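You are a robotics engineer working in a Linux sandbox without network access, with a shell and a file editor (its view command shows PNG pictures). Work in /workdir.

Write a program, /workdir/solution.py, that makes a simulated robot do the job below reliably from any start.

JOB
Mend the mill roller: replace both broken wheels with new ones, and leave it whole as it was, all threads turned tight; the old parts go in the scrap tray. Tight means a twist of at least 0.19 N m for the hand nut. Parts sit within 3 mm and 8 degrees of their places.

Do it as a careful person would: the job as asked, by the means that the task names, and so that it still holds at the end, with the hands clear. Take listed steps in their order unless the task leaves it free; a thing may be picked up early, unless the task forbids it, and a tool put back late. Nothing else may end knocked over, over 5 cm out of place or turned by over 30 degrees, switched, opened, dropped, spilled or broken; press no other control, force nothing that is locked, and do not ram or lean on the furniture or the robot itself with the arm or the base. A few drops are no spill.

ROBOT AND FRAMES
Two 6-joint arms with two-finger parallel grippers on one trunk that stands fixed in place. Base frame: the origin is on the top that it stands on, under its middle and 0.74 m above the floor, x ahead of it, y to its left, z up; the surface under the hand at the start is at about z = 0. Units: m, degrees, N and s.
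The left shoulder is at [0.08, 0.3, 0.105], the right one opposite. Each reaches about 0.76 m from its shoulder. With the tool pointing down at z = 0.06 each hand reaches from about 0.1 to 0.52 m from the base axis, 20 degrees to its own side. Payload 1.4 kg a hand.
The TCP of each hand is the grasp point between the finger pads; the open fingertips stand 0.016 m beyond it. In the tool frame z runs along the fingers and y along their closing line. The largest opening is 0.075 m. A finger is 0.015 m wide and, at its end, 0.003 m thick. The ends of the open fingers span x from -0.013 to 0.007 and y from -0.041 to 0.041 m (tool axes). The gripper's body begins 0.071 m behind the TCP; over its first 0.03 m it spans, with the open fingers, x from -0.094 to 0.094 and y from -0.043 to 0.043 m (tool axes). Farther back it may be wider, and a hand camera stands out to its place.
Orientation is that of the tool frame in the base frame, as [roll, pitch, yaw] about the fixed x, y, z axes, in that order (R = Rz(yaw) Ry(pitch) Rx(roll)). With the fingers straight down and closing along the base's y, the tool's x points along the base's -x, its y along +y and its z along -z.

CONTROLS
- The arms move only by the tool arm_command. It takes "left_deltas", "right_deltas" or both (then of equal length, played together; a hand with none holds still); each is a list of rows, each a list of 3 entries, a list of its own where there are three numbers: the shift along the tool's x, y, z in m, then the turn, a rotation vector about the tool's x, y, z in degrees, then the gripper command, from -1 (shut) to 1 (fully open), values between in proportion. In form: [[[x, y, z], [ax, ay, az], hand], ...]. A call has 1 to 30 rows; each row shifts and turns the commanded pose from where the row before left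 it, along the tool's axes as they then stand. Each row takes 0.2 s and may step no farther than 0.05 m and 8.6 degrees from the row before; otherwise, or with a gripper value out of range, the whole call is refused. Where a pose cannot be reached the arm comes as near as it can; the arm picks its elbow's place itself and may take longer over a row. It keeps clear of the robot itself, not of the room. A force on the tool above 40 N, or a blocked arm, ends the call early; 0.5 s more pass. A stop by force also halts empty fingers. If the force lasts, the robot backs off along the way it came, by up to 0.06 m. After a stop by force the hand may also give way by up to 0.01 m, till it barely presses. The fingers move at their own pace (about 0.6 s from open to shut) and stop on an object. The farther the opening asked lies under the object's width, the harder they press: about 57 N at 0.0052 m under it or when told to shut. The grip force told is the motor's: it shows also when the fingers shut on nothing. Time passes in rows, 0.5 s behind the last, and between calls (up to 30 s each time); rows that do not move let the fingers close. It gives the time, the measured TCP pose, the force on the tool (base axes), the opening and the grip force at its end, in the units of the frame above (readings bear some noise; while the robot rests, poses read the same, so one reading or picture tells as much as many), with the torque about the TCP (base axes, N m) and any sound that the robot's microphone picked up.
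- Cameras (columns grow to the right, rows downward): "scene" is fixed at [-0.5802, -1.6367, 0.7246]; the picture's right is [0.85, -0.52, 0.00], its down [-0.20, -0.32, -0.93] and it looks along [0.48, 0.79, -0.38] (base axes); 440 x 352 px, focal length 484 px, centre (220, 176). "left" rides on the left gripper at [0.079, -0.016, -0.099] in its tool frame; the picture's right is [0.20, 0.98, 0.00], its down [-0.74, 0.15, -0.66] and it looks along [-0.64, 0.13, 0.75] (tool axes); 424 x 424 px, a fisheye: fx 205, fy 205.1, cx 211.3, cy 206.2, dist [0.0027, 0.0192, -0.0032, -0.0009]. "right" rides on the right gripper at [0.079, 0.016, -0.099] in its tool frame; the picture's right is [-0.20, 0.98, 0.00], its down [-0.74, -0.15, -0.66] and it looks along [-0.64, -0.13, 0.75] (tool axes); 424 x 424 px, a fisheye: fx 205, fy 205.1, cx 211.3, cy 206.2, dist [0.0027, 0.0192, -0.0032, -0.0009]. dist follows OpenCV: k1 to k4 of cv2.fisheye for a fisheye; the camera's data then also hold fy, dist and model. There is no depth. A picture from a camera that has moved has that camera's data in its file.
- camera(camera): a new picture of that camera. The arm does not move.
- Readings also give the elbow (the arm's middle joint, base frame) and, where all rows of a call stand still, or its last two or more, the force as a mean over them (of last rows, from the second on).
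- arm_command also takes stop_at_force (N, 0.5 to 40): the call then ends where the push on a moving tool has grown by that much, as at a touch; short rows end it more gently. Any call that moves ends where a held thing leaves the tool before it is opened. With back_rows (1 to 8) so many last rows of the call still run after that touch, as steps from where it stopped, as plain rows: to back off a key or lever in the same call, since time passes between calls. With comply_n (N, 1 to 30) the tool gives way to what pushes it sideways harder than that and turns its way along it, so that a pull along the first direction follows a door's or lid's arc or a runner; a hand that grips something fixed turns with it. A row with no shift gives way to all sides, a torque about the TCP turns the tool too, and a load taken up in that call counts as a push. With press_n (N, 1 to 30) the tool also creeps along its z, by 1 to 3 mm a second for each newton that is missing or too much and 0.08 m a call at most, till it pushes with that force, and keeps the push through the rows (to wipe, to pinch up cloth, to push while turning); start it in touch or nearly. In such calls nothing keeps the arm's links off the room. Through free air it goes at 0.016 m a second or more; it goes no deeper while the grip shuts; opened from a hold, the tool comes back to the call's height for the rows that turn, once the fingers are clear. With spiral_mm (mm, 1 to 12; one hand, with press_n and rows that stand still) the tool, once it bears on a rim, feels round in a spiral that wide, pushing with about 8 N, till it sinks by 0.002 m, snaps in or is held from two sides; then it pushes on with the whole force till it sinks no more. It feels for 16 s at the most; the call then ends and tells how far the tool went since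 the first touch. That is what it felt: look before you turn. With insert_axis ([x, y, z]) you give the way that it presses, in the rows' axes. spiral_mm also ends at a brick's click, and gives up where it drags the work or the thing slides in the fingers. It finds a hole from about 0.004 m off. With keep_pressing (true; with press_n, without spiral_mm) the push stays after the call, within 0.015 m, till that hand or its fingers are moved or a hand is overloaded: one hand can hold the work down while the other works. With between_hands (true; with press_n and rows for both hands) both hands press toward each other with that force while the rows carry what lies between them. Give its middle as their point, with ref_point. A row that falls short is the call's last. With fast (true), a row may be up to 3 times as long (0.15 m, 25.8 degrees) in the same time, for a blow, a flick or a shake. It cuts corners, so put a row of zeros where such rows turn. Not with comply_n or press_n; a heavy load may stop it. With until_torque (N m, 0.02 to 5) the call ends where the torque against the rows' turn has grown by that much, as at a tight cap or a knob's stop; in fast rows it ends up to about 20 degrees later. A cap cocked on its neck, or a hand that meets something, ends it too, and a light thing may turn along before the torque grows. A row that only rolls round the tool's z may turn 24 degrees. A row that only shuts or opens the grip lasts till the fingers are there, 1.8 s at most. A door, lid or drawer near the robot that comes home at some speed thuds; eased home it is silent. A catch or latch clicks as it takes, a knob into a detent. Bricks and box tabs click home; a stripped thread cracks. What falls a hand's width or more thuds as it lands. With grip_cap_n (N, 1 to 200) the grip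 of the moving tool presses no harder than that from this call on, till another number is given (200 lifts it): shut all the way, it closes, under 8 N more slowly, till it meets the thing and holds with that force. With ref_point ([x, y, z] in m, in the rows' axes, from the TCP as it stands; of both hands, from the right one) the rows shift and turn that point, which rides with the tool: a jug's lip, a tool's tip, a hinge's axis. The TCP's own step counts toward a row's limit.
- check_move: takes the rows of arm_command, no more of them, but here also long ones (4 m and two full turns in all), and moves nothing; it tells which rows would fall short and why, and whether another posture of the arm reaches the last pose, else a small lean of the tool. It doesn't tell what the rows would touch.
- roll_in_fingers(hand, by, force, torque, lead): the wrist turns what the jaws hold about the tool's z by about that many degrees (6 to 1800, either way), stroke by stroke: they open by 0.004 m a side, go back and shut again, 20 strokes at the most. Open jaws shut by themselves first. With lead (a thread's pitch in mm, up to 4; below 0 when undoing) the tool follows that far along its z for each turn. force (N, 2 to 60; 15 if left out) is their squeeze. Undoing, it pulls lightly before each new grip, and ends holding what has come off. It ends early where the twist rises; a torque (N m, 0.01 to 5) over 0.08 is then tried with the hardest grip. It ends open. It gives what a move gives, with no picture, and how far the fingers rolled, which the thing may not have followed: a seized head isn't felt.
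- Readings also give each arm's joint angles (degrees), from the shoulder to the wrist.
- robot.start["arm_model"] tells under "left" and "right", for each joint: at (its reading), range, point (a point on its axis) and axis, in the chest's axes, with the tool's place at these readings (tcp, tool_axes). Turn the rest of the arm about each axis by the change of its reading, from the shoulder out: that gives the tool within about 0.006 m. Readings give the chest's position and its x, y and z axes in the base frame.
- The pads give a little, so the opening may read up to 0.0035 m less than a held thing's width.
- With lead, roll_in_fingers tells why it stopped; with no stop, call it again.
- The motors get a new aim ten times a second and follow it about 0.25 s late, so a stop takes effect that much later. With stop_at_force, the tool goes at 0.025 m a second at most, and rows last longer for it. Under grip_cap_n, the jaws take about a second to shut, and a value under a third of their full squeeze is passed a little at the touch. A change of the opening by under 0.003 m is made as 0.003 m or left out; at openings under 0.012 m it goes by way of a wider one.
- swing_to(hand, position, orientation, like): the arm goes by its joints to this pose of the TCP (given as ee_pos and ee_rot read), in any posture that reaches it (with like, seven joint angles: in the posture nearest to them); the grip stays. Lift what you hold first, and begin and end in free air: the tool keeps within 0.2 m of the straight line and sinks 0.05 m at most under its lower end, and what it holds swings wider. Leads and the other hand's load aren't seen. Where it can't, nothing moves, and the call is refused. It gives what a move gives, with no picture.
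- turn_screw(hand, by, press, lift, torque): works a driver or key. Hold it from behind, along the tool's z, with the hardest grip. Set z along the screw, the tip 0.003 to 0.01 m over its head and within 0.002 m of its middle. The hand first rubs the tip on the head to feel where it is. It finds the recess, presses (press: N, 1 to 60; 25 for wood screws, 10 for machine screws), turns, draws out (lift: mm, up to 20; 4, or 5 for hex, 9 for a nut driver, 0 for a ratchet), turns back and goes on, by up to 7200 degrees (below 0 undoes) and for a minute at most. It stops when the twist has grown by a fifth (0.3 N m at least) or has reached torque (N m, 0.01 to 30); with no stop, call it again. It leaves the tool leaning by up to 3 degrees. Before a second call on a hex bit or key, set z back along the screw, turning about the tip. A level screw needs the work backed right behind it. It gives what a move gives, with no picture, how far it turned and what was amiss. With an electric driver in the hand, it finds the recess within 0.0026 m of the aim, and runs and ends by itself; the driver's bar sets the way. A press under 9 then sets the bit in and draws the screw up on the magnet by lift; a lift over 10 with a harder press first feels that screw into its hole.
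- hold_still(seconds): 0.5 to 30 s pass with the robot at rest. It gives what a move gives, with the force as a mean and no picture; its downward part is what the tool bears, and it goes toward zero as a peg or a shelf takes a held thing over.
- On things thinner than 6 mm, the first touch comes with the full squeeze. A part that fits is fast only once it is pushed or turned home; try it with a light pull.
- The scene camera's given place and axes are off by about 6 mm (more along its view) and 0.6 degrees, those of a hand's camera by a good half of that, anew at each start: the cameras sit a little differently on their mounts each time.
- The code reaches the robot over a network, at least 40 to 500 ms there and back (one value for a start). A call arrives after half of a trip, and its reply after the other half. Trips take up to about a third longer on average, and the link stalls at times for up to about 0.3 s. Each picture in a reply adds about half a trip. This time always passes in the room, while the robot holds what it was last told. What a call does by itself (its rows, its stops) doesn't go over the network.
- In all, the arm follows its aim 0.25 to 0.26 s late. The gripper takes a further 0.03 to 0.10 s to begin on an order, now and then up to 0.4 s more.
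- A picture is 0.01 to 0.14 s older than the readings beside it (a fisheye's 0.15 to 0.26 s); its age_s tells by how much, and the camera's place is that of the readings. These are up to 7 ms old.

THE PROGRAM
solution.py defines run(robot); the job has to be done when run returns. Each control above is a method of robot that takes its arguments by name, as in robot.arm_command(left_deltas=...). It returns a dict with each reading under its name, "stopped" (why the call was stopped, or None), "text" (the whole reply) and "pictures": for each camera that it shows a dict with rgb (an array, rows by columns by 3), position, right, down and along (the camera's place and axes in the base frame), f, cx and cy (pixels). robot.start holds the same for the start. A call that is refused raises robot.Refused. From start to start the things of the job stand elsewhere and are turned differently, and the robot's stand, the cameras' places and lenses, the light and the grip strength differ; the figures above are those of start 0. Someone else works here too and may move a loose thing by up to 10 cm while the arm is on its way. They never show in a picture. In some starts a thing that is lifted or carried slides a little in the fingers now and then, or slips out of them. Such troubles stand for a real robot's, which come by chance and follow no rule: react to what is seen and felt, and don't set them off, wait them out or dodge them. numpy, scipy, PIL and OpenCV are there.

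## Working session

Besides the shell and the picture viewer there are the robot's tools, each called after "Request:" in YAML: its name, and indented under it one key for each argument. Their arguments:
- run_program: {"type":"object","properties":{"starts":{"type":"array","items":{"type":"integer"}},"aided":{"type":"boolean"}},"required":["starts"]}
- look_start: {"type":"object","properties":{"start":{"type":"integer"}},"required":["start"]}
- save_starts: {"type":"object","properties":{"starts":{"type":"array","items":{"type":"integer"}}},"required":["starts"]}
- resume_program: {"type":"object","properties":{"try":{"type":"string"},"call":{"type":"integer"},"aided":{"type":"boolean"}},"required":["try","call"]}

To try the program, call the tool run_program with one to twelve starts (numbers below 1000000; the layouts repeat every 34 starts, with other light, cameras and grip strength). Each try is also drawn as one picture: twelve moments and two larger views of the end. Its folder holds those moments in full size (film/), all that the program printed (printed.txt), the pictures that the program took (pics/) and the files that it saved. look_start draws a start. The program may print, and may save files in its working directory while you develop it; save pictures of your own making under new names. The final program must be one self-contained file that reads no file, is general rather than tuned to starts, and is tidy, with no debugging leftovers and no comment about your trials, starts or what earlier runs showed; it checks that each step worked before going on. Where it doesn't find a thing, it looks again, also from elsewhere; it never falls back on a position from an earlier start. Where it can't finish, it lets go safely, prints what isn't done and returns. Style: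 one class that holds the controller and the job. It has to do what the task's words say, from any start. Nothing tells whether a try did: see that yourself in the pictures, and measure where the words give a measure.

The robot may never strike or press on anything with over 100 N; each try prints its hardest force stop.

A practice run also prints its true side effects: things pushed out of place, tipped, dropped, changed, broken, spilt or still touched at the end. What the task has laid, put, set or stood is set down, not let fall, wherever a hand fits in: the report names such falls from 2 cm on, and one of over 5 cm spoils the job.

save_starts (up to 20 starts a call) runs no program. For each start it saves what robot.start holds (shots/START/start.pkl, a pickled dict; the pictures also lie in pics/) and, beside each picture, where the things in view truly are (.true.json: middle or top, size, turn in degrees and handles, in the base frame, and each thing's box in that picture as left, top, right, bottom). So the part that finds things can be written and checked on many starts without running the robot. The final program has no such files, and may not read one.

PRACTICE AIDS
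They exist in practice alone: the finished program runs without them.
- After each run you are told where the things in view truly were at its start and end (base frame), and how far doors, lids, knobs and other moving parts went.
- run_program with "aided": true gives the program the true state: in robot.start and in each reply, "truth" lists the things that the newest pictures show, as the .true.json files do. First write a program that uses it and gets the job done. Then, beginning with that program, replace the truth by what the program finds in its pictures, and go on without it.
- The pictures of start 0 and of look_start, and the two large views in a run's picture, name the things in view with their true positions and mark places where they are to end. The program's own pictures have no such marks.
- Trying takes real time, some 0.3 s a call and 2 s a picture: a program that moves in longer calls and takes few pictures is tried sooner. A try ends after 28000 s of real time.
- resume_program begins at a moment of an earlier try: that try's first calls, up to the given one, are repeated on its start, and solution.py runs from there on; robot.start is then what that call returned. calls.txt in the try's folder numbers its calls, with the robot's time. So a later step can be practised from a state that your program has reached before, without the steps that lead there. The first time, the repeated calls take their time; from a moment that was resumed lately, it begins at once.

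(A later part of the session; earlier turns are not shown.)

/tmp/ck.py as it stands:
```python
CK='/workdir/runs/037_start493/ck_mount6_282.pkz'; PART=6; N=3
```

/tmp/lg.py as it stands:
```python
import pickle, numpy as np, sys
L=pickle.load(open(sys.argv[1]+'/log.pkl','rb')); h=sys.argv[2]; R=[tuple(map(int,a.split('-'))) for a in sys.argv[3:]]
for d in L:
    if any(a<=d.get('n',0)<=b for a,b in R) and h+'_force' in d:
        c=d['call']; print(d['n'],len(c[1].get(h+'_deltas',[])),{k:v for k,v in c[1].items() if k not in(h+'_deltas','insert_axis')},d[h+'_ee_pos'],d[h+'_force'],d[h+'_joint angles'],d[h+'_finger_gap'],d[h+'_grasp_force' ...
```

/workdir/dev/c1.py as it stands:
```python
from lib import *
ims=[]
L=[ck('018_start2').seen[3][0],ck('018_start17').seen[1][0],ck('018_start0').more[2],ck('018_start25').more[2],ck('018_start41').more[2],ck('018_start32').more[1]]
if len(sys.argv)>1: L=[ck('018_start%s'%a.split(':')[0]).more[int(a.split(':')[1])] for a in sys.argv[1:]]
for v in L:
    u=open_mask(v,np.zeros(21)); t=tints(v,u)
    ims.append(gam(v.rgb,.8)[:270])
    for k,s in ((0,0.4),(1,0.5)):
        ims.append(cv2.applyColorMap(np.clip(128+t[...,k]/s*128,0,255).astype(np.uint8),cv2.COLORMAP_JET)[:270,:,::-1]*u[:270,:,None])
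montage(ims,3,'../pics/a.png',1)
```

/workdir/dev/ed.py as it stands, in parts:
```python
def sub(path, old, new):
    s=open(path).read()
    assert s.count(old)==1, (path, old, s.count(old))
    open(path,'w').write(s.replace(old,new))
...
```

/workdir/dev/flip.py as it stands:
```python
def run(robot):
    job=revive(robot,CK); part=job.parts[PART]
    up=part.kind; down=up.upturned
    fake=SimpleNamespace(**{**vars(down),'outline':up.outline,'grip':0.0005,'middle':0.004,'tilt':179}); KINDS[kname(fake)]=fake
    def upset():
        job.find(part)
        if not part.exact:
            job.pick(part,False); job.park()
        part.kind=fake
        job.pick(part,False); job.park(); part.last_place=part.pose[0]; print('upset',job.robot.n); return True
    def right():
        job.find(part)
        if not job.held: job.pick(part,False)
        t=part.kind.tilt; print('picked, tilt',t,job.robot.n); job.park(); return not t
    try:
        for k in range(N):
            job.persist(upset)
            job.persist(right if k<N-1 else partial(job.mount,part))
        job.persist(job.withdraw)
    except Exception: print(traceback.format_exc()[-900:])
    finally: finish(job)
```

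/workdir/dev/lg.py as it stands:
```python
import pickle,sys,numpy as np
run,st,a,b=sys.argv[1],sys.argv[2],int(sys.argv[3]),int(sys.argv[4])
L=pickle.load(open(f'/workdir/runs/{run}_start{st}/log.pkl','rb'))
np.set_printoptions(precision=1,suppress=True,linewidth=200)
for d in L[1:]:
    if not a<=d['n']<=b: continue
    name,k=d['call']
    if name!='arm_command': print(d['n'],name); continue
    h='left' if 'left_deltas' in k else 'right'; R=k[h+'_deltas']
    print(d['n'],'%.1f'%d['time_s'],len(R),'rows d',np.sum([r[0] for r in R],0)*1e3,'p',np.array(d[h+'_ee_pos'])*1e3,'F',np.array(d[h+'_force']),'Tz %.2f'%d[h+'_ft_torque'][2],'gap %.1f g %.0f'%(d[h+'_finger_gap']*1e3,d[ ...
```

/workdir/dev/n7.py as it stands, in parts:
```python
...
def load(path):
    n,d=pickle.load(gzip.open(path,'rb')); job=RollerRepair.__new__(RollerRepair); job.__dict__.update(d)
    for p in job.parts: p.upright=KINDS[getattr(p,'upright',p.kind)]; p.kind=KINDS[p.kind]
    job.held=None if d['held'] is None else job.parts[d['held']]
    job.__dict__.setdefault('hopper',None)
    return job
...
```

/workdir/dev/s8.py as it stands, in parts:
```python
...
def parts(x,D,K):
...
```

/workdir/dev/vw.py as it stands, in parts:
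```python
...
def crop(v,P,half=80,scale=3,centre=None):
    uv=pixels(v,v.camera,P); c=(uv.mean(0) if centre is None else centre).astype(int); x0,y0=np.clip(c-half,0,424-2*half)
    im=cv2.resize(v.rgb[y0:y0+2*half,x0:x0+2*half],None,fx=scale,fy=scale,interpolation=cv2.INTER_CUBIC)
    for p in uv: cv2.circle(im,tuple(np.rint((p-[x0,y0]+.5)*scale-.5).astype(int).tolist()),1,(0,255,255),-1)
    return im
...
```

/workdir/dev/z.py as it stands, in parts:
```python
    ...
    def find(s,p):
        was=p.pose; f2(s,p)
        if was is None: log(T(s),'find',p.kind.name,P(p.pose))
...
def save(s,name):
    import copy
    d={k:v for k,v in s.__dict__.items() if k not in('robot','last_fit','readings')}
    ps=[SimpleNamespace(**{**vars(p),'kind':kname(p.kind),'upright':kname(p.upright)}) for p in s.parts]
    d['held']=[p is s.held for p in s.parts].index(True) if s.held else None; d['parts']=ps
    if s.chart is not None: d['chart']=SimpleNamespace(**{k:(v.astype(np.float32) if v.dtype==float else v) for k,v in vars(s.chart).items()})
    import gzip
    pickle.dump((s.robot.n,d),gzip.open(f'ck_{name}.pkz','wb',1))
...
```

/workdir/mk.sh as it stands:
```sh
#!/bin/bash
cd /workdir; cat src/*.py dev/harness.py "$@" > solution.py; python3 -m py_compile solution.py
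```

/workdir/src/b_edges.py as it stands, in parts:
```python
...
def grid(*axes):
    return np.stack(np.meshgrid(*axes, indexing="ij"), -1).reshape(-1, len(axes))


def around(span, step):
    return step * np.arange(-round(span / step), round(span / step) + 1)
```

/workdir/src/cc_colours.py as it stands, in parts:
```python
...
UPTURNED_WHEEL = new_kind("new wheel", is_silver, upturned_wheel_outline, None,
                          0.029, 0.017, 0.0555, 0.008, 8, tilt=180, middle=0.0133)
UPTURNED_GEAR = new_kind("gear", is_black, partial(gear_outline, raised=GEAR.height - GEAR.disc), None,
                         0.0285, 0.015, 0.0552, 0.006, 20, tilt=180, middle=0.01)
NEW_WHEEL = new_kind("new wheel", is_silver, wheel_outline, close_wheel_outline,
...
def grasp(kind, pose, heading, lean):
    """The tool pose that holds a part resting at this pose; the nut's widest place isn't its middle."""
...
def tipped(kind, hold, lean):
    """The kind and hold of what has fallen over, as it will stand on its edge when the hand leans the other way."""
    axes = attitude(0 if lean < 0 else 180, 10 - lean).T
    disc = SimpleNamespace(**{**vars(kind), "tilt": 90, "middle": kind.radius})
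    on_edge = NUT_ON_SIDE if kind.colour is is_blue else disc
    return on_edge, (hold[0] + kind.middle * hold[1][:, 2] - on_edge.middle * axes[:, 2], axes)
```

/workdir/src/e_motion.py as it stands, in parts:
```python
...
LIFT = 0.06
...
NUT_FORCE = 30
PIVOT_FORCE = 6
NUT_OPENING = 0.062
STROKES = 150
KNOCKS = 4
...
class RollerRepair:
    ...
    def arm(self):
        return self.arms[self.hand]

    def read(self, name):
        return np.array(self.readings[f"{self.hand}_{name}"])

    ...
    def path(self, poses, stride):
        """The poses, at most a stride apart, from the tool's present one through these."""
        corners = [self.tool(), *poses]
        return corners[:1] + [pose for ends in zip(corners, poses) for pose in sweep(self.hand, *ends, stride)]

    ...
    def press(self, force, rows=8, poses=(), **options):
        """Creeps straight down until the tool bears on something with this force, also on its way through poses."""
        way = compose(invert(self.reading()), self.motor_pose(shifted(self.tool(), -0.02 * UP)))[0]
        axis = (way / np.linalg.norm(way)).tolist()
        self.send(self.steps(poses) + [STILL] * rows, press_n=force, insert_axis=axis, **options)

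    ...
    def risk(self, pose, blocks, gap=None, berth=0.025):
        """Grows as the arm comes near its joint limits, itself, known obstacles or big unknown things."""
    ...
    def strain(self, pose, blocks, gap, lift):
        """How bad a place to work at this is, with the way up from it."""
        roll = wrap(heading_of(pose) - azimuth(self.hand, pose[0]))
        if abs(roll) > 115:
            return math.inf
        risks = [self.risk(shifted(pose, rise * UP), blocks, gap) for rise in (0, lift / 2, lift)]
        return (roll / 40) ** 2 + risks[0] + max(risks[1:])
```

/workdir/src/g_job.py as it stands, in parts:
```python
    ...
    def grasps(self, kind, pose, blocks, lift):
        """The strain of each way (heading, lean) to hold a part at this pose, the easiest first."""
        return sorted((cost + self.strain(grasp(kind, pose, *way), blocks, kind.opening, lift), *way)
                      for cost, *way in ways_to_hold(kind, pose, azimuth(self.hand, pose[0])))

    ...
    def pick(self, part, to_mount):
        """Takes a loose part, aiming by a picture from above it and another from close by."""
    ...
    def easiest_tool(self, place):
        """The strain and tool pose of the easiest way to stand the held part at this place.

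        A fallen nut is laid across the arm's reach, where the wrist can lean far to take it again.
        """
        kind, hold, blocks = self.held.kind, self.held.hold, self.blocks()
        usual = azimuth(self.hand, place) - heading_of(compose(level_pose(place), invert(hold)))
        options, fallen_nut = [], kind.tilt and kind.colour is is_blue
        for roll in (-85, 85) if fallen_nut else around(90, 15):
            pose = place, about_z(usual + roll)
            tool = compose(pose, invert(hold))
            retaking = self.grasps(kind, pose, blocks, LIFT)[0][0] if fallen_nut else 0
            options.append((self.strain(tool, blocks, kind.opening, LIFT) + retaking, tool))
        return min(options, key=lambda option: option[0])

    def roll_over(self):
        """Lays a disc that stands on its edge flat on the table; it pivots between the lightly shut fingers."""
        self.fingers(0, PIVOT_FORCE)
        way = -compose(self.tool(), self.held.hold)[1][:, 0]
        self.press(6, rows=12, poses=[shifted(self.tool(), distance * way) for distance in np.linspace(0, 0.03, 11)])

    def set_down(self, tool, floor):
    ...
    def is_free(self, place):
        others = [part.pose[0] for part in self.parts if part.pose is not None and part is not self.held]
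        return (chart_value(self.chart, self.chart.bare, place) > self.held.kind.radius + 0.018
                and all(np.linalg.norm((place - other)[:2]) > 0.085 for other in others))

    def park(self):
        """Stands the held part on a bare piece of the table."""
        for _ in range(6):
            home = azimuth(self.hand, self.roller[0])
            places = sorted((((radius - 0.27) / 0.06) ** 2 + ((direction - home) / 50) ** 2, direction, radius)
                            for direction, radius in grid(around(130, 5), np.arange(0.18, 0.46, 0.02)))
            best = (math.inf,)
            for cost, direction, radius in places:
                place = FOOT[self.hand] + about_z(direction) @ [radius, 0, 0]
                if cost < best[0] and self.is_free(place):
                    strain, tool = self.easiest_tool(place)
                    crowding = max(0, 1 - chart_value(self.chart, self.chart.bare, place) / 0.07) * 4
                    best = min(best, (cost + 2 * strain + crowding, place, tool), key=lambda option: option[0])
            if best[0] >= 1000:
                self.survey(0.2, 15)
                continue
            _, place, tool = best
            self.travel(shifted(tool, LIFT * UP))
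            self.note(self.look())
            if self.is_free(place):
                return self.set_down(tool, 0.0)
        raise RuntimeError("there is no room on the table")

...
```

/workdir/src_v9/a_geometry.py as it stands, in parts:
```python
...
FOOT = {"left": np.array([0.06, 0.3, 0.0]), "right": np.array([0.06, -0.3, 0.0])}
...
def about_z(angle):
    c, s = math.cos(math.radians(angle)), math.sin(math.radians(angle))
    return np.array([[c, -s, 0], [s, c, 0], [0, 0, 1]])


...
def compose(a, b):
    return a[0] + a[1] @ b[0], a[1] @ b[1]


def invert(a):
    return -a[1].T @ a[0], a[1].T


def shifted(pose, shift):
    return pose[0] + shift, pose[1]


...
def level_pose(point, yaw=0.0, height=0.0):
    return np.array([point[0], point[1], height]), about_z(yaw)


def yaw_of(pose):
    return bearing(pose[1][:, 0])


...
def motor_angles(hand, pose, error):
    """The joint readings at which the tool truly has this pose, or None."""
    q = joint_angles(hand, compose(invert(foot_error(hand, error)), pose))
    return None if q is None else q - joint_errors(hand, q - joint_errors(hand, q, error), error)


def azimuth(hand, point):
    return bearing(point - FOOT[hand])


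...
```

```bash
cd /workdir && grep -v survey runs/047_start493/trace.txt | cut -c1-200 | sed -n 8,30p; python3 /tmp/lg.py runs/047_start493 left 311-325; python3 -c "
from PIL import Image
im=Image.open('runs/047_start493/film.png'); im.crop((0,0,1280,400)).save('pics/t.png')"
```

```text
 304  557s grasp new wheel roll 55 lean 45
 306  560s examine#2 new wheel exp (77.2 100.4 0.0|-30.0 t0.0) got (77.5 100.0 -2.8|-31.0 t0.3) share 0.99 good 90 
 306  560s grasp new wheel roll 54 lean 45
 308  562s examine#3 new wheel exp (77.5 100.0 -2.8|-31.0 t0.0) got (78.2 100.2 -2.2|-31.2 t0.3) share 0.94 good 83 
 311  566s take gap 56.7 at (78.2 100.2 -2.2|-31.2 t0.0) hold [ 9.2   0.   14.49]
 316  579s STOP stopped in row 3 (left hand): the arm was blocked (forearm on something outside); the commanded pose is now th (-54.7 156.8 83.3|-20.1 t145.8)
 318  582s grasp new wheel roll 54 lean 45
 321  594s examine#4 new wheel HELD (78.2 100.2 -2.2|-31.2 t0.0) got (72.2 98.4 -2.2|-37.4 t0.0) share 0.07 good 6 REJECT
 321  594s examine#5 new wheel HELD (78.2 100.2 0.0|0.0 t0.0) got (84.8 113.6 0.3|2.4 t0.2) share 0.11 good 10 REJECT
 322  595s SLIP new wheel (103.2 89.6 57.7|146.2 t79.9)
 635 1266s == mount new wheel 6
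311 2 {'grip_cap_n': 40} [0.078, 0.0947, 0.0205] [0.3, 2.0, 4.9] [110.7, -21.4, 0.0, 151.6, 38.2, 135.9, 79.2] 0.0567 40.2  
312 7 {} [0.0801, 0.1014, 0.0777] [0.0, -0.8, -1.3] [109.5, -28.1, 0.0, 141.0, 55.5, 134.3, 77.8] 0.0565 38.6  
313 30 {} [-0.0494, 0.1559, 0.1118] [2.2, 0.6, -0.8] [151.9, 0.7, 0.0, 115.9, 81.2, 109.5, -28.8] 0.0565 39.6  
314 4 {} [-0.0505, 0.155, 0.1068] [0.4, 0.0, 0.4] [156.7, 4.9, 0.0, 117.3, 82.4, 113.7, -34.3] 0.0565 39.0  
316 5 {} [-0.048, 0.1561, 0.0937] [1.1, 0.9, 0.4] [156.8, 5.6, 0.0, 119.8, 79.6, 113.6, -34.7] 0.0565 39.3 stopped in row 3 (left hand): the arm was blocked (forearm on something outside); the commanded pose is now the measured one 
317 1 {} [-0.0523, 0.1545, 0.106] [-0.2, -0.1, -3.2] [156.8, 5.0, 0.0, 117.1, 82.2, 113.6, -34.5] 0.0565 38.8  
318 2 {'grip_cap_n': 200} [-0.0525, 0.1547, 0.1059] [-0.1, -1.4, -0.3] [156.9, 5.0, 0.0, 117.1, 82.1, 113.6, -34.5] 0.0745 0.1  
319 30 {} [0.0782, 0.1067, 0.2025] [0.2, -1.7, 1.2] [88.4, -30.3, 0.0, 110.4, 71.9, 98.9, 17.3] 0.0745 0.0  
320 20 {} [0.0821, 0.1022, 0.0821] [0.8, 0.8, 1.4] [109.3, -29.0, 0.0, 140.6, 56.2, 134.6, 77.2] 0.0745 0.0  
322 2 {'grip_cap_n': 200} [0.0821, 0.1022, 0.0821] [0.6, 0.7, 1.7] [109.3, -29.0, 0.0, 140.6, 56.2, 134.6, 77.2] 0.0745 0.0  
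323 2 {'grip_cap_n': 200} [0.0821, 0.1022, 0.0821] [1.7, 0.8, 0.7] [109.3, -29.0, 0.0, 140.6, 56.2, 134.6, 77.2] 0.0745 0.2  
324 15 {} [0.0947, 0.1446, 0.2367] [0.2, 0.6, -2.4] [74.6, -33.1, 0.0, 102.3, 82.4, 87.6, 0.9] 0.0745 0.1  
```

```bash
cd /workdir && cat > /tmp/d2.py <<'E'
exec(open('/workdir/dev/n7.py').read().split("if __name__=='__main__':\n  job")[0])
job=load('runs/037_start493/ck_mount6_282.pkz')
print('hopper',job.hopper and (job.hopper[0],yaw_of(job.hopper)))
job.readings={'left_finger_gap':0.056}
part=job.parts[6]; kind=UPTURNED_WHEEL
pose=level_pose((0.078,0.1),0,0)
for lean,back in ((45,180),(-35,0)):
    hold=compose(invert(grasp(kind,pose,back,lean)),pose)
    part.kind,part.hold=tipped(kind,hold,lean); job.held=part
    home = azimuth(job.hand, job.roller[0]); out=[]
    for direction, radius in grid(around(130, 10), np.arange(0.18, 0.46, 0.04)):
        place = FOOT[job.hand] + about_z(direction) @ [radius, 0, 0]
        if job.is_free(place):
            s,tool=job.easiest_tool(place)
            c=((radius - 0.27) / 0.06) ** 2 + ((direction - home) / 50) ** 2
            out.append((round(c+2*s,1),round(c,1),round(s,1),direction,round(radius,2),place.round(2),motor_angles(job.hand,tool,job.arm.error)))
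    for o in sorted(out,key=lambda o:o[0])[:6]: print(lean,*o)
q=np.array([156.8, 5.6, 119.8, 79.6, 113.6, -34.7])
E
python3 /tmp/d2.py; sed -n 100,154p src/d_space.py
```

```text
hopper None
45 12.7 5.1 3.8 -130.0 0.18 [-0.1  0.2  0. ] [161.8  11.1 125.9  68.7 114.4 -34.3]
45 13.9 4.4 4.7 -120.0 0.18 [-0.   0.1  0. ] [157.6   4.8 133.3  63.7 118.3 -43.6]
45 14.4 3.4 5.5 -100.0 0.18 [0.  0.1 0. ] [ 67.1  14.4 124.9  69.6  66.1  39.3]
45 14.9 3.9 5.5 -110.0 0.18 [-0.   0.1  0. ] [147.4   5.  133.2  63.6 118.1 -43.9]
45 20.0 3.5 8.2 -130.0 0.22 [-0.1  0.1  0. ] [162.3  10.2 126.   62.7 120.4 -49.1]
45 20.3 3.6 8.3 -20.0 0.38 [0.4 0.2 0. ] [-0.3 40.1 84.  70.6 57.2 69.3]
-35 5.0 3.6 0.7 -20.0 0.38 [0.4 0.2 0. ] [ 19.7   0.4 135.   -0.7  90.3   3.6]
-35 8.0 5.1 1.5 -130.0 0.18 [-0.1  0.2  0. ] [160.7 -37.8 153.3  48.4 135.1  73.9]
-35 8.2 2.9 2.7 -120.0 0.22 [-0.1  0.1  0. ] [145.1 -17.1 142.1  48.3 136.2  86.7]
-35 8.6 3.5 2.6 -130.0 0.22 [-0.1  0.1  0. ] [153.5 -28.8 150.   36.5 132.7  64.7]
-35 9.6 2.8 3.4 -130.0 0.26 [-0.1  0.1  0. ] [109.  -17.8 144.4  29.2  47.7 -53.6]
-35 10.7 6.5 2.1 -20.0 0.42 [0.5 0.2 0. ] [ 24.1   9.5 124.3   2.4 104.3  17.7]
        if score.max() > best[0]:
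            best = score.max(), level_pose(cells.reshape(-1, 3)[score.argmax()], yaw)
    return best[1]


# ---------------------------------------------------------------- room for the arm

# Spheres (x, y, z, radius in mm, tool axes) that cover a shut finger and the rest of the hand.
FINGER_SPHERES = MM * np.array([[4, 2, 14, 2], [-4, 2, 14, 2], [2, 3, 2, 4], [-14, 2, 2, 3], [0, 4, -12, 6],
                                [-26, 3, -12, 4], [-2, 8, -28, 8], [-38, 4, -26, 5], [-4, 14, -48, 11],
                                [-28, 8, -48, 11], [-50, 4, -44, 8], [-4, 14, -64, 11]])
BODY_SPHERES = MM * np.array([*([x, y, -86, 18] for x in (-79, -50, -20, 10, 35) for y in (-28, 0, 28)),
                              [-44, 0, -125, 45], [-44, 0, -170, 45], [45, 0, -125, 20], [72, 0, -150, 30]])
# The robot keeps the line of its upper arm out of a sphere round the right hand's camera and one round
# each shut finger's drive, and the line of its foot out of one round each finger.
CAMERA_ZONE, DRIVE_ZONE, FINGER_ZONE = MM * np.array([[73, 20, -146, 78], [-9, 7, -59, 71], [-6, -2, -15, 66]])
FOOT_LINE = MM * np.linspace([0, -68, 39], [0, 68, 39], 9)
CAMERA_RADIUS = 0.022
LINK_RADIUS = 0.04
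# How far an unknown thing may overhang its foot, by height; none stands higher than the last one.
OVERHANG = ((0.0, 0.14, 0.16, 0.2, 0.27, 0.3), (0.0, 0.07, 0.07, 0.0, 0.0, -0.1))


def own_clearance(hand, q, gap):
    """How far the hand is from where the robot would stop it, to keep it clear of its own arm."""
    shoulder, elbow, _, (tcp, axes) = arm_chain(hand, q)
    upper_arm = np.linspace(shoulder, elbow, 14)
    pairs = [(CAMERA_ZONE * [1, INWARD[hand], 1, 1], upper_arm)]
    pairs += [((zone + [0, gap / 2, 0, 0]) * [1, side, 1, 1], line) for side in (-1, 1)
              for zone, line in ((DRIVE_ZONE, upper_arm), (FINGER_ZONE, FOOT[hand] + FOOT_LINE))]
    return min(np.linalg.norm(tcp + axes @ zone[:3] - line, axis=1).min() - zone[3] for zone, line in pairs)


def block(pose, radius, top, half=(0.0, 0.0)):
    """An upright box with rounded corners that stands on the table."""
    return [*pose[0][:2], *pose[1][:2, 0], *half, radius, top]


def tray_walls(tray):
    return [block(compose(tray, level_pose(side * np.array(middle))), 0.002, TRAY[2], half) for side in (-1, 1)
            for middle, half in (((TRAY[0] - 0.002, 0), (0, TRAY[1])), ((0, TRAY[1] - 0.002), (TRAY[0], 0)))]


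def block_distances(points, blocks):
    """The distance of each point from the nearest of the blocks."""
    x, y, cosine, sine, half_x, half_y, radius, top = np.array(blocks).T
    dx, dy = points[:, :1] - x, points[:, 1:2] - y
    aside = np.hypot(np.maximum(np.abs(cosine * dx + sine * dy) - half_x, 0),
                     np.maximum(np.abs(cosine * dy - sine * dx) - half_y, 0)) - radius
    above = points[:, 2:] - top
    return np.where((aside > 0) & (above > 0), np.hypot(aside, above), np.maximum(aside, above)).min(1)


POLE = [block(level_pose((0, 0)), 0.052, 0.06), block(level_pose((0, 0)), 0.045, 0.11),
        block(level_pose((-0.07, 0)), 0.025, 1.0, (0.065, 0))]
```

```bash
cd /workdir && cat /tmp/c1.py; python3 /tmp/c1.py runs/037_start493/ck_mount6_282.pkz; sed -n 1,100p src/d_space.py
```

```text
exec(open('/workdir/dev/n7.py').read().split("\nif __name__")[0])
job=load(sys.argv[1]); c=job.chart
def im(a): return np.ascontiguousarray(a.transpose(1,0,2)[::-1])
t=c.tint; rgb=np.exp(np.dstack([t[...,0]+0.1+t[...,2],t[...,2],t[...,1]-0.4+t[...,2]]))*170; rgb=(rgb.clip(0,255)*c.seen[...,None]).astype(np.uint8)
cl=np.zeros_like(rgb); cl[c.seen&is_table(t)]=(120,100,60); cl[c.seen&is_black(t)]=(255,0,255); cl[c.seen&is_silver(t)]=(255,255,255); cl[c.open==0]//=2; cl[c.open==0,2]+=100
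out=np.hstack([im(rgb),im(cl)]); out=cv2.resize(out,None,fx=2,fy=2,interpolation=cv2.INTER_NEAREST)
for p in patches(c,DRIVE_GEAR,job.covered(job.flat_blocks())):
    print(p/MM, chart_value(c,c.open,p)); i=(p-c.cells[0,0])[:2]/CELL; cv2.circle(out,(int(2*i[0]),int(2*(len(t)-i[1]))),12,(0,255,0),1)
cv2.imwrite('/workdir/pics/m.png',out[...,::-1])
pl=job.covered([block(job.roller,-0.006,PLATE[2],PLATE[:2])])&~job.covered([block(job.roller,0.045,0.02)])&c.seen
print('plate',np.percentile(t[pl],[5,50,95],axis=0).round(2).tolist())
[-78.5 522.    9. ] 0.070767224
[-117.2  715.8    9. ] 0.060133185
[-63.  630.5   9. ] 0.02912044
[-97.9 677.    9. ] 0.04882622
[147.1  26.7   9. ] 0.22489108


# ---------------------------------------------------------------- the chart of the table top

CELL = 0.004
REACH = 0.68


def new_chart(centre):
    """What was last seen at each cell of the table's plane, and from where."""
    side = around(REACH, CELL)
    cells = (grid(side, side, [0.0]) + centre).reshape(len(side), len(side), 3)
    return SimpleNamespace(cells=cells, tint=0 * cells, eyes=cells + UP, seen=np.zeros(cells.shape[:2], bool))


def chart_value(chart, layer, points):
    index = np.rint((points[..., :2] - chart.cells[0, 0, :2]) / CELL).astype(int).clip(0, len(layer) - 1)
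    return layer[index[..., 0], index[..., 1]]


def lifted_cells(chart, where, height):
    """Where the things that were seen at these cells lie, if they are this high."""
    cells, eyes = chart.cells[where], chart.eyes[where]
    return cells + (eyes - cells) * height / eyes[..., 2:]


def disc(radius):
    return (np.linalg.norm(grid(*[around(radius, CELL)] * 2), axis=1) <= radius).reshape(-1, len(around(radius, CELL)))


def note_view(chart, view, wood, hiders):
    """Enters a picture; hiders are the upright cylinders (centre, radius, bottom, top) in the way."""
    eye = view.camera[0]
    shown = np.linalg.norm(chart.cells - eye, axis=-1) < 2.5 * eye[2]
    shown[shown] = within(view.usable, pixels(view, view.camera, chart.cells[shown]))
    for centre, *size in hiders:
        shown[shown] = ~behind(eye, chart.cells[shown], *size, centre[:2])
    chart.tint[shown] = sample(tints(view, wood), pixels(view, view.camera, chart.cells[shown]))
    chart.eyes[shown] = eye
    chart.seen |= shown


def update_distances(chart, known):
    """Each cell's distance from anything but bare table, and from big things that aren't known."""
    other = ndimage.binary_opening(chart.seen & ~is_table(chart.tint), np.ones((2, 2)))
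    chart.bare = CELL * ndimage.distance_transform_edt(chart.seen & ~other)
    strange = other & ~known & ~is_red(chart.tint)
    core = CELL * ndimage.distance_transform_edt(strange) > 0.04
    big = ndimage.binary_dilation(core, np.ones((3, 3)), 18, strange)
    chart.open = CELL * ndimage.distance_transform_edt(~big) if big.any() else np.ones(big.shape)


def patches(chart, kind, known):
    """The places where the chart shows a lone patch of this part's colour and size, the likeliest first."""
    counted = chart.seen & (~known | is_blue(chart.tint) | is_yellow(chart.tint))
    inner, margin, outer = (disc(kind.radius + more) for more in (0, 0.018, 0.034))
    outer &= ~np.pad(margin, (len(outer) - len(margin)) // 2)

    def share(mask, kernel, least):
        hits, total = (cv2.filter2D(layer.astype(np.float32), -1, kernel.astype(np.float32))
                       for layer in (counted & mask, counted))
        return hits / np.maximum(total, least * kernel.sum())

    background = share(is_table(chart.tint) | is_red(chart.tint), outer, 0.3)
    score = cv2.GaussianBlur(share(kind.colour(chart.tint), inner, 0.7) + background - 1, (0, 0), 1)
    peaks = (score == ndimage.maximum_filter(score, 13)) & (score > 0.25) & (chart.open > 0)
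    return list(lifted_cells(chart, peaks, 0.6 * kind.height)[np.argsort(-score[peaks])])


def tray_pose(chart):
    labels, count = ndimage.label(ndimage.binary_opening(chart.seen & is_red(chart.tint), np.ones((2, 2))))
    for label in range(1, count + 1):
        if (labels == label).sum() * CELL ** 2 > 0.01:
            foot, rim = (cv2.convexHull((lifted_cells(chart, labels == label, height)[:, :2] / MM).astype(np.float32))
                         for height in (0, TRAY[2]))
            middle, size, yaw = cv2.minAreaRect(cv2.intersectConvexConvex(foot, rim)[1])
            if np.abs(MM * np.sort(size)[::-1] - 2 * np.array(TRAY[:2])).max() < 0.02:
                return level_pose(MM * np.array(middle), yaw + 90 * (size[0] < size[1]))
    return None


def hopper_pose(views, wood, centre):
    """The hopper has the table's colour; it is known by its rim, a square brighter than all around it."""
    side, near = around(0.95, 2 * CELL), around(0.22, 2 * CELL)
    cells = (grid(side, side, [HOPPER[1]]) + centre).reshape(len(side), len(side), 3)
    spots = [pixels(view, view.camera, cells) for view in views]
    shown = np.array([within(view.usable, uv) for view, uv in zip(views, spots)])[..., None]
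    tint = (shown * [sample(tints(view, wood), uv) for view, uv in zip(views, spots)]).sum(0) / shown.sum(0).clip(1)
    wooden = (np.abs(tint[..., :2]).max(-1) < 0.2) & (tint[..., 2] > -0.6) & shown.any((0, -1))
    bright = (tint[..., 2] - np.abs(tint[..., 1])).clip(-1, 0.5)
    best = 0.14, None
    for yaw in range(0, 90, 4):
        beyond = [(grid(near, near, [0]) @ about_z(yaw + quarter))[:, 0].reshape(len(near), -1) - HOPPER[0]
                  for quarter in range(0, 360, 90)]
        steps = [-np.sign(beyond[k]) * (np.abs(beyond[k]) < 0.025) * (np.maximum(beyond[k - 1], beyond[k - 3]) < -0.02)
                 for k in range(4)]
        inside = np.max(beyond, 0) < -0.01
        score = (np.min([cv2.filter2D(bright, -1, 2 * step / np.abs(step).sum()) for step in steps], 0)
                 - 2 * cv2.filter2D(1.0 - wooden, -1, inside / inside.sum()))
        if score.max() > best[0]:Traceback (most recent call last):
  File "/tmp/c1.py", line 11, in <module>
    print('plate',np.percentile(t[pl],[5,50,95],axis=0).round(2).tolist())
                  ~~~~~~~~~~~~~^^^^^^^^^^^^^^^^^^^^^^^^
    return _quantile_unchecked(
        a, q, axis, out, overwrite_input, method, keepdims, weights)
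    return _ureduce(a,
                    func=_quantile_ureduce_func,
    ...<5 lines>...
                    overwrite_input=overwrite_input,
                    method=method)
    r = func(a, **kwargs)
    result = _quantile(arr,
                       quantiles=q,
    ...<2 lines>...
                       out=out,
                       weights=wgt)
    slices_having_nans = np.isnan(arr[-1, ...])
                                  ~~~^^^^^^^^^
IndexError: index -1 is out of bounds for axis 0 with size 0
```

View /workdir/pics/m.png

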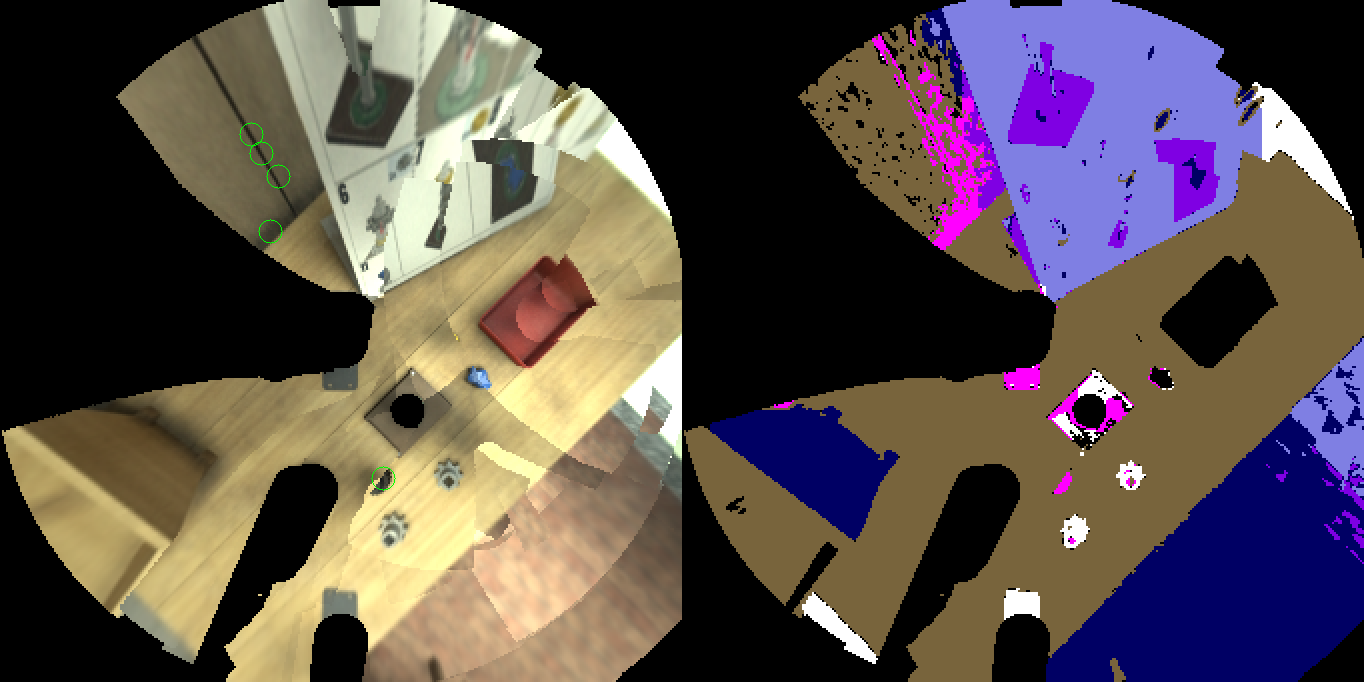

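```bash
cd /workdir && python3 - <<'E'
import sys; sys.path.insert(0,'dev')
from ed import *
sub('src/g_job.py','''        """Stands the held part on a bare piece of the table."""
        for _ in range(6):
''','''        """Stands the held part on a bare piece of the table; a hand that leans far stays before the arm."""
        directions = around(100 if self.held.kind.tilt else 130, 5)
        for _ in range(6):
''')
sub('src/g_job.py','grid(around(130, 5), np.arange(0.18','grid(directions, np.arange(0.18')
sub('dev/flip.py','''        job.find(part)
        if not part.exact:
            job.pick(part,False); job.park()
        part.kind=fake
        job.pick(part,False); job.park();''','''        job.find(part)
        if not part.exact and not job.held:
            job.pick(part,False); job.park()
        if not job.held: part.kind=fake; job.pick(part,False)
        job.park();''')
E
./mk.sh dev/z.py /tmp/ck.py dev/flip.py
```

```text
(no output)
```

Request:
resume_program:
  try: "037_start493"
  call: 282

```text
start 493: the program ran to its end; ended at 992 s after 249 calls; force stops 0; side effects: none; picture: runs/048_start493/film.png
truly, at the start (base frame, m): crusher wheel middle [0.194, 0.159, 0.034], turned 45.0 degrees; crusher wheel middle [0.194, 0.159, 0.061], turned 45.0 degrees; crusher wheel middle [0.169, -0.071, 0.009], turned -46.0 degrees; crusher wheel middle [0.277, 0.035, 0.009], turned 134.0 degrees; drive gear middle [0.194, 0.159, 0.141], turned 45.0 degrees; hand nut middle [0.196, 0.158, 0.163], turned 45.0 degrees; broken wheel middle [0.194, 0.159, 0.088], turned 45.0 degrees; broken wheel middle [0.194, 0.159, 0.115], turned 45.0 degrees; scrap top [0.431, 0.346, 0.004], turned 45.0 degrees; scrap tray middle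 [0.431, 0.346, 0.015], turned 45.0 degrees; leaflet middle [0.247, 0.558, 0.133], turned 29.0 degrees
truly, at the end (base frame, m): crusher wheel middle [0.195, 0.159, 0.035], turned 45.0 degrees; crusher wheel middle [0.195, 0.159, 0.061], turned 45.0 degrees; spacer middle [0.195, 0.159, 0.075], turned 45.0 degrees; crusher wheel middle [0.194, 0.159, 0.088], turned 137.0 degrees; spacer middle [0.325, 0.114, 0.005], turned 25.0 degrees; crusher wheel middle [0.277, 0.035, 0.009], turned 134.0 degrees; spacer middle [0.283, 0.299, 0.005], turned 105.0 degrees; drive gear middle [0.135, 0.026, 0.008], turned 15.0 degrees; hand nut middle [0.332, 0.225, 0.014], turned 3.0 degrees; broken wheel middle [0.412, 0.34, 0.013], turned 110.0 degrees; broken wheel middle [0.461, 0.39, 0.013], turned 117.0 degrees; scrap top [0.433, 0.364, 0.004], turned 46.0 degrees; scrap tray middle [0.433, 0.364, 0.015], turned 46.0 degrees; leaflet middle [0.247, 0.558, 0.133], turned 29.0 degrees
upset 322
Trying again: the new wheel is not where it was
picked, tilt 90 341
picked, tilt 0 365
upset 389
picked, tilt 90 401
picked, tilt 0 422
upset 447
Trying again: the new wheel slipped out of the fingers
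Trying again: the new wheel slipped out of the fingers
Trying again: stopped in row 28 (left hand): the arm was blocked (forearm on something outside); the commanded pose is now the measured one
```

```bash
cd /workdir && grep -v "survey\|grasp" runs/048_start493/trace.txt | cut -c1-170 | sed -n 6,70p | sed 's/examine//; s/new wheel/W/'; python3 /tmp/lg.py runs/048_start493 left 450-500 | grep -v "{'grip" | cut -c1-170 | head -40
```

```text
 305  558s #2 W exp (77.1 102.9 0.0|53.5 t0.0) got (72.1 98.5 -3.0|53.4 t0.1) share 0.99 good 92 
 307  561s #3 W exp (72.1 98.5 -3.0|53.4 t0.0) got (73.1 99.4 -2.2|53.3 t0.3) share 0.94 good 84 
 312  568s take gap 56.9 at (73.1 99.4 -2.2|53.3 t0.0) hold [ 7.96  0.   15.94]
 318  582s press (4,) {} (403.7 139.5 3.9|-114.8 t0.5) [ 3.9 -0.1  4. ]
 320  588s press (6,) {'rows': 12} (411.3 158.4 7.6|-113.2 t3.3) [-3.1 -3.1  7.1]
 325  597s #4 W exp (418.0 179.7 0.0|72.4 t0.0) got (426.1 195.5 -0.7|103.2 t0.9) share 0.15 good 15 REJECT
 329  604s find W (444.7 223.8 12.0|0.0 t0.0)
 332  609s #5 W 180 exp (440.5 223.5 0.0|-1.1 t0.0) got (440.5 223.5 -3.2|-1.1 t0.2) share 1.00 good 116 
 335  615s #6 W 180 exp (440.5 223.5 -3.2|-1.1 t0.0) got (437.5 226.8 -3.1|-1.6 t0.6) share 0.72 good 83 
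 340  622s take gap 56.5 at (437.5 226.8 -3.1|-1.6 t0.0) hold [12.61  0.   21.54]
 347  639s press (4,) {} (55.4 100.1 0.3|166.0 t1.7) [0.3 0.6 4.6]
 349  646s press (6,) {'rows': 12} (79.9 94.6 -8.1|166.4 t3.1) [-4.7 -0.9  9.6]
 354  654s #7 W exp (87.9 88.7 0.0|27.2 t0.0) got (87.9 88.7 -2.8|27.2 t0.4) share 0.98 good 102 
 357  659s #8 W exp (87.9 88.7 -2.8|27.2 t0.0) got (87.5 90.3 -1.3|27.4 t0.1) share 0.99 good 100 
 363  667s press (2,) {'rows': 5}  [ 0.1 -1.3  1.6]
 364  668s take gap 30.4 at (87.5 90.3 1.8|27.4 t0.0) hold [ 2.22 -0.   24.25]
 370  679s press (4,) {} (126.2 -76.0 -0.2|16.0 t0.4) [ 0.5 -1.9  8.2]
 375  686s #9 W exp (126.2 -76.0 0.0|16.0 t0.0) got (128.7 -71.9 -3.5|16.8 t0.6) share 0.96 good 87 
 377  689s #10 W exp (128.7 -71.9 -3.5|16.8 t0.0) got (128.6 -71.8 -2.9|17.0 t0.9) share 0.86 good 76 
 380  694s take gap 56.5 at (128.6 -71.8 -2.9|17.0 t0.0) hold [ 8.81 -0.   14.69]
 385  705s press (4,) {} (215.7 -25.8 0.6|24.4 t1.7) [-0.1  0.8  2.8]
 387  712s press (6,) {'rows': 12} (189.4 -38.6 -20.6|23.7 t2.5) [-1.5 -0.2  6.9]
 392  721s #11 W 180 exp (188.8 -40.7 0.0|29.6 t0.0) got (188.8 -40.7 -3.9|29.6 t0.3) share 0.99 good 115 
 395  728s #12 W 180 exp (188.8 -40.7 -3.9|29.6 t0.0) got (185.4 -41.9 -3.0|29.5 t0.2) share 1.00 good 116 
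 400  735s take gap 56.5 at (185.4 -41.9 -3.0|29.5 t0.0) hold [-8.78 -0.   22.81]
 405  749s press (4,) {} (408.8 136.1 -2.7|-25.3 t1.7) [-0.5  0.6  4.2]
 407  756s press (6,) {'rows': 12} (384.2 148.7 -22.8|-25.2 t2.2) [ 1.1  0.8 13.5]
 412  763s #13 W exp (388.9 150.8 0.0|-33.2 t0.0) got (388.9 150.8 -2.7|-33.2 t0.1) share 1.00 good 104 
 415  768s #14 W exp (388.9 150.8 -2.7|-33.2 t0.0) got (388.5 152.1 -1.5|-32.7 t0.3) share 0.98 good 94 
 420  775s press (2,) {'rows': 5}  [ 0.1 -0.1  1.5]
 421  776s take gap 30.4 at (388.5 152.1 1.0|-32.7 t0.0) hold [ 4.19 -0.   24.47]
 426  789s press (4,) {} (78.4 100.6 1.0|-36.5 t0.1) [-0.5  1.   7.9]
 431  795s #15 W exp (78.4 100.6 0.0|-36.5 t0.0) got (76.3 99.4 -3.1|-37.2 t0.3) share 0.97 good 88 
 433  798s #16 W exp (76.3 99.4 -3.1|-37.2 t0.0) got (75.9 99.8 -2.3|-37.2 t0.4) share 0.90 good 81 
 438  804s take gap 56.5 at (75.9 99.8 -2.3|-37.2 t0.0) hold [ 8.62  0.   15.1 ]
 443  818s press (4,) {} (88.7 -59.0 -3.2|-174.6 t1.3) [0.1 0.8 4.5]
 445  824s press (6,) {'rows': 12} (117.1 -56.1 -21.2|-173.7 t2.2) [ 1.2 -0.5  5.9]
 447  827s == mount W 6
 450  834s #17 W 180 exp (123.8 -57.6 0.0|-1.0 t0.0) got (123.8 -57.6 -4.0|-1.0 t0.4) share 1.00 good 116 
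 453  840s #18 W 180 exp (123.8 -57.6 -4.0|-1.0 t0.0) got (123.8 -52.9 -3.2|-0.5 t0.4) share 0.59 good 69 
 456  845s take gap 56.5 at (123.8 -52.9 -3.2|-0.5 t0.0) hold [12.4  0.  20.3]
 460  855s SLIP W (58.5 103.1 10.3|165.5 t0.9)
 460  855s TROUBLE the W slipped out of the fingers
 460  855s == mount W 6
 463  860s find W (9.3 113.1 12.0|0.0 t0.0)
 466  866s #19 W 180 exp (9.9 116.0 0.0|-40.7 t0.0) got (9.9 116.0 -3.1|-40.7 t0.2) share 0.97 good 113 
 470  876s #20 W 180 exp (9.9 116.0 -3.1|-40.7 t0.0) got (7.3 117.0 -2.7|-40.9 t0.3) share 0.80 good 93 
 475  884s take gap 56.5 at (7.3 117.0 -2.7|-40.9 t0.0) hold [14.    0.   21.06]
 476  887s SLIP W (4.9 118.4 52.3|-41.4 t0.6)
 476  887s TROUBLE the W slipped out of the fingers
 476  887s == mount W 6
 479  894s find W (20.6 125.0 12.0|0.0 t0.0)
 482  900s #21 W 180 exp (19.5 125.9 0.0|-16.4 t0.0) got (19.5 125.9 -3.0|-16.4 t0.3) share 1.00 good 116 
 484  909s STOP stopped in row 28 (left hand): the arm was blocked (forearm on something outside); the commanded pose is now t (-2.7 113.6 62.4|-7.0 t150.0)
 485  911s TROUBLE stopped in row 28 (left hand): the arm was blocked (forearm on something outside); the commanded pose is now the measured one
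 485  911s == mount W 6
 488  918s #22 W 180 exp (19.5 125.9 -3.0|-16.4 t0.0) got (22.2 126.4 -5.0|-16.5 t0.3) share 1.00 good 116 
 490  920s #23 W 180 exp (22.2 126.4 -5.0|-16.5 t0.0) got (21.1 126.3 -4.0|-16.7 t0.4) share 1.00 good 116 
 492  924s take gap 56.5 at (21.1 126.3 -4.0|-16.7 t0.0) hold [-12.63  -0.    24.52]
 498  937s press (4,) {} (185.1 -46.4 -1.9|-70.3 t1.9) [-1.   0.9  4.4]
 500  944s press (6,) {'rows': 12} (175.9 -19.3 -21.1|-70.3 t2.7) [-0.3  1.9  7.2]
 502  946s == mount W 6
 505  950s #24 W exp (175.2 -23.0 0.0|25.5 t0.0) got (175.2 -23.0 -2.5|25.5 t0.3) share 0.99 good 104 
 508  956s #25 W exp (175.2 -23.0 -2.5|25.5 t0.0) got (174.2 -22.2 -1.8|25.3 t0.2) share 0.91 good 91 
 514  964s press (2,) {'rows': 5}  [-0.5 -0.4  0.9]
452 9 {} [0.1236, -0.0548, 0.0555] [0.3, -2.3, 0.0] [75.1, -5.2, 0.0, 135.9, 4.0, 77.9, -6.8] 0.0748 0.1  
454 4 {} [0.126, -0.0533, 0.029] [-0.5, -0.4, 2.6] [74.7, -2.0, 0.0, 140.0, -3.5, 77.8, -6.9] 0.0748 0.1  
455 2 {} [0.1244, -0.053, 0.0276] [0.3, 0.5, 1.3] [75.0, -1.8, 0.0, 140.1, -3.7, 78.0, -7.0] 0.0748 0.0  
457 7 {} [0.1257, -0.0502, 0.089] [-0.2, 0.6, -1.4] [74.6, -9.4, 0.0, 131.2, 12.8, 77.7, -7.4] 0.0565 40.0  
458 22 {} [0.0698, 0.0965, 0.0999] [0.0, -0.1, 1.0] [59.3, 10.7, 0.0, 113.6, 82.3, 65.4, 41.3] 0.0565 40.3  
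460 5 {} [0.0663, 0.0999, 0.0516] [-1.4, 1.1, 0.7] [59.3, 16.4, 0.0, 120.2, 72.3, 65.0, 41.9] 0.0343 0.0 stopped in row 5 (left hand): the held thing left the tool; the c
462 15 {} [0.0628, 0.1402, 0.2355] [-0.2, -1.3, -2.1] [86.0, -32.6, 0.0, 102.4, 82.5, 87.3, 0.7] 0.075 0.0  
465 11 {} [0.0167, 0.121, 0.1034] [1.7, -0.7, 0.4] [101.9, -22.4, 0.0, 126.4, 66.4, 76.8, -49.6] 0.0409 0.2  
468 30 {} [0.0091, 0.1144, 0.0582] [2.4, -0.4, 0.5] [132.9, -20.7, 0.0, 141.2, 60.1, 135.9, 96.2] 0.074 0.0  
469 2 {} [0.0091, 0.1144, 0.0581] [1.2, -0.4, 1.4] [132.9, -20.7, 0.0, 141.2, 60.1, 135.9, 96.1] 0.074 0.1  
471 4 {} [0.0071, 0.115, 0.0295] [1.1, -0.9, 1.1] [133.6, -17.3, 0.0, 146.0, 52.6, 135.9, 97.1] 0.074 0.0  
472 2 {} [0.005, 0.1148, 0.0276] [2.7, 0.5, -0.3] [134.6, -16.2, 0.0, 146.0, 52.6, 136.5, 99.1] 0.074 0.1  
473 2 {} [0.006, 0.1135, 0.0284] [-0.8, 1.0, -1.4] [133.9, -16.3, 0.0, 145.9, 52.4, 136.5, 98.4] 0.074 0.1  
474 2 {} [0.0063, 0.113, 0.0297] [1.3, 1.7, -0.3] [133.7, -16.8, 0.0, 145.8, 52.5, 136.3, 97.8] 0.074 0.0  
476 7 {} [0.0067, 0.1159, 0.0855] [-0.8, 0.4, 0.0] [134.0, -21.9, 0.0, 135.6, 67.9, 136.1, 97.6] 0.0 38.8 stopped in row 6 (left hand): the held thing left the tool; the 
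478 27 {} [0.0216, 0.1502, 0.2373] [0.8, -1.3, 1.0] [101.1, -33.7, 0.0, 102.4, 83.2, 86.6, -1.2] 0.075 0.1  
481 9 {} [0.0222, 0.1295, 0.1016] [-0.8, 0.3, 2.5] [101.1, -27.4, 0.0, 129.9, 63.1, 96.5, 31.8] 0.0409 0.1  
484 29 {} [0.0029, 0.1134, 0.0706] [-0.2, -0.7, 0.8] [139.3, -2.4, 0.0, 130.1, 64.3, 117.8, -43.4] 0.074 0.1 stopped in row 28 (left hand): the arm was blocked (forearm o
485 6 {} [0.0287, 0.1335, 0.1445] [0.0, 0.4, -2.3] [122.2, -15.8, 0.0, 116.3, 80.3, 105.1, -26.8] 0.074 0.1  
487 27 {} [0.0257, 0.1276, 0.0891] [-0.6, 0.4, 1.7] [65.1, 2.3, 0.0, 126.2, 77.2, 63.1, 46.1] 0.074 0.0  
489 4 {} [0.0256, 0.1245, 0.0545] [-0.5, 0.2, -0.1] [65.4, 7.4, 0.0, 130.0, 68.8, 62.8, 46.3] 0.074 0.1  
491 4 {} [0.0242, 0.1247, 0.0287] [2.9, -2.8, 17.5] [65.8, 11.3, 0.0, 132.7, 62.4, 62.8, 46.8] 0.0736 0.1  
493 7 {} [0.0252, 0.1212, 0.0789] [-0.9, 0.0, -1.7] [65.8, 3.8, 0.0, 126.9, 73.8, 62.3, 45.7] 0.0565 39.3  
494 21 {} [0.1786, -0.0292, 0.1048] [0.8, 0.1, 1.4] [68.9, -12.3, 0.0, 129.5, 17.2, 88.4, 4.2] 0.0565 40.4  
496 5 {} [0.185, -0.0305, 0.0498] [-0.7, 0.8, 1.5] [68.3, -7.0, 0.0, 139.1, 1.6, 88.9, 3.6] 0.0565 40.2  
497 2 {} [0.1807, -0.0323, 0.05] [1.8, -2.0, 0.1] [69.1, -7.0, 0.0, 139.1, 1.6, 89.0, 3.7] 0.0565 39.9  
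498 8 {'press_n': 4} [0.1825, -0.0393, 0.0391] [-1.0, 0.9, 4.4] [69.3, -4.7, 0.0, 141.2, -4.7, 89.2, 3.7] 0.0565 40.1  
500 23 {'press_n': 6} [0.1728, -0.012, 0.0183] [-0.3, 1.9, 7.2] [69.1, -8.2, 0.0, 150.4, -11.1, 89.0, 3.8] 0.0574 3.8  
```

```bash
cd /workdir && python3 - <<'E'
import sys; sys.path.insert(0,'dev')
from ed import *
sub('src/cc_colours.py','0.0555, 0.008, 8, tilt=180','0.0555, 0.006, 8, tilt=180')
sub('src/cc_colours.py','0.0552, 0.006, 20, tilt=180','0.0552, 0.004, 20, tilt=180')
sub('src/e_motion.py','PIVOT_FORCE = 6\n','PIVOT_FORCE = 6\nROLL_OVER = np.array([-0.03, 0, -0.02])\n')
sub('src/g_job.py','''            retaking = self.grasps(kind, pose, blocks, LIFT)[0][0] if fallen_nut else 0
            options.append((self.strain(tool, blocks, kind.opening, LIFT) + retaking, tool))
''','''            strain = self.strain(tool, blocks, kind.opening, LIFT)
            if fallen_nut:
                strain += self.grasps(kind, pose, blocks, LIFT)[0][0]
            elif kind.tilt:
                strain += self.risk(shifted(tool, pose[1] @ ROLL_OVER), blocks, kind.opening)
            options.append((strain, tool))
''')
sub('src/g_job.py','''        way = -compose(self.tool(), self.held.hold)[1][:, 0]
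        self.press(6, rows=12, poses=[shifted(self.tool(), distance * way) for distance in np.linspace(0, 0.03, 11)])
''','''        way = ROLL_OVER[0] * compose(self.tool(), self.held.hold)[1][:, 0]
        self.press(6, rows=12, poses=[shifted(self.tool(), share * way) for share in np.linspace(0, 1, 11)])
''')
E
for s in 490 492 496 500; do echo $s $(ls runs/037_start$s | grep ck_mount1); done
```

```text
490 ck_mount1_378.pkz
492 ck_mount1_377.pkz
496 ck_mount1_372.pkz
500 ck_mount1_397.pkz
```

```bash
cd /workdir && echo "CK='/workdir/runs/037_start492/ck_mount1_377.pkz'; PART=1; N=4" > /tmp/ck.py; ./mk.sh dev/z.py /tmp/ck.py dev/flip.py
```

```text
(no output)
```

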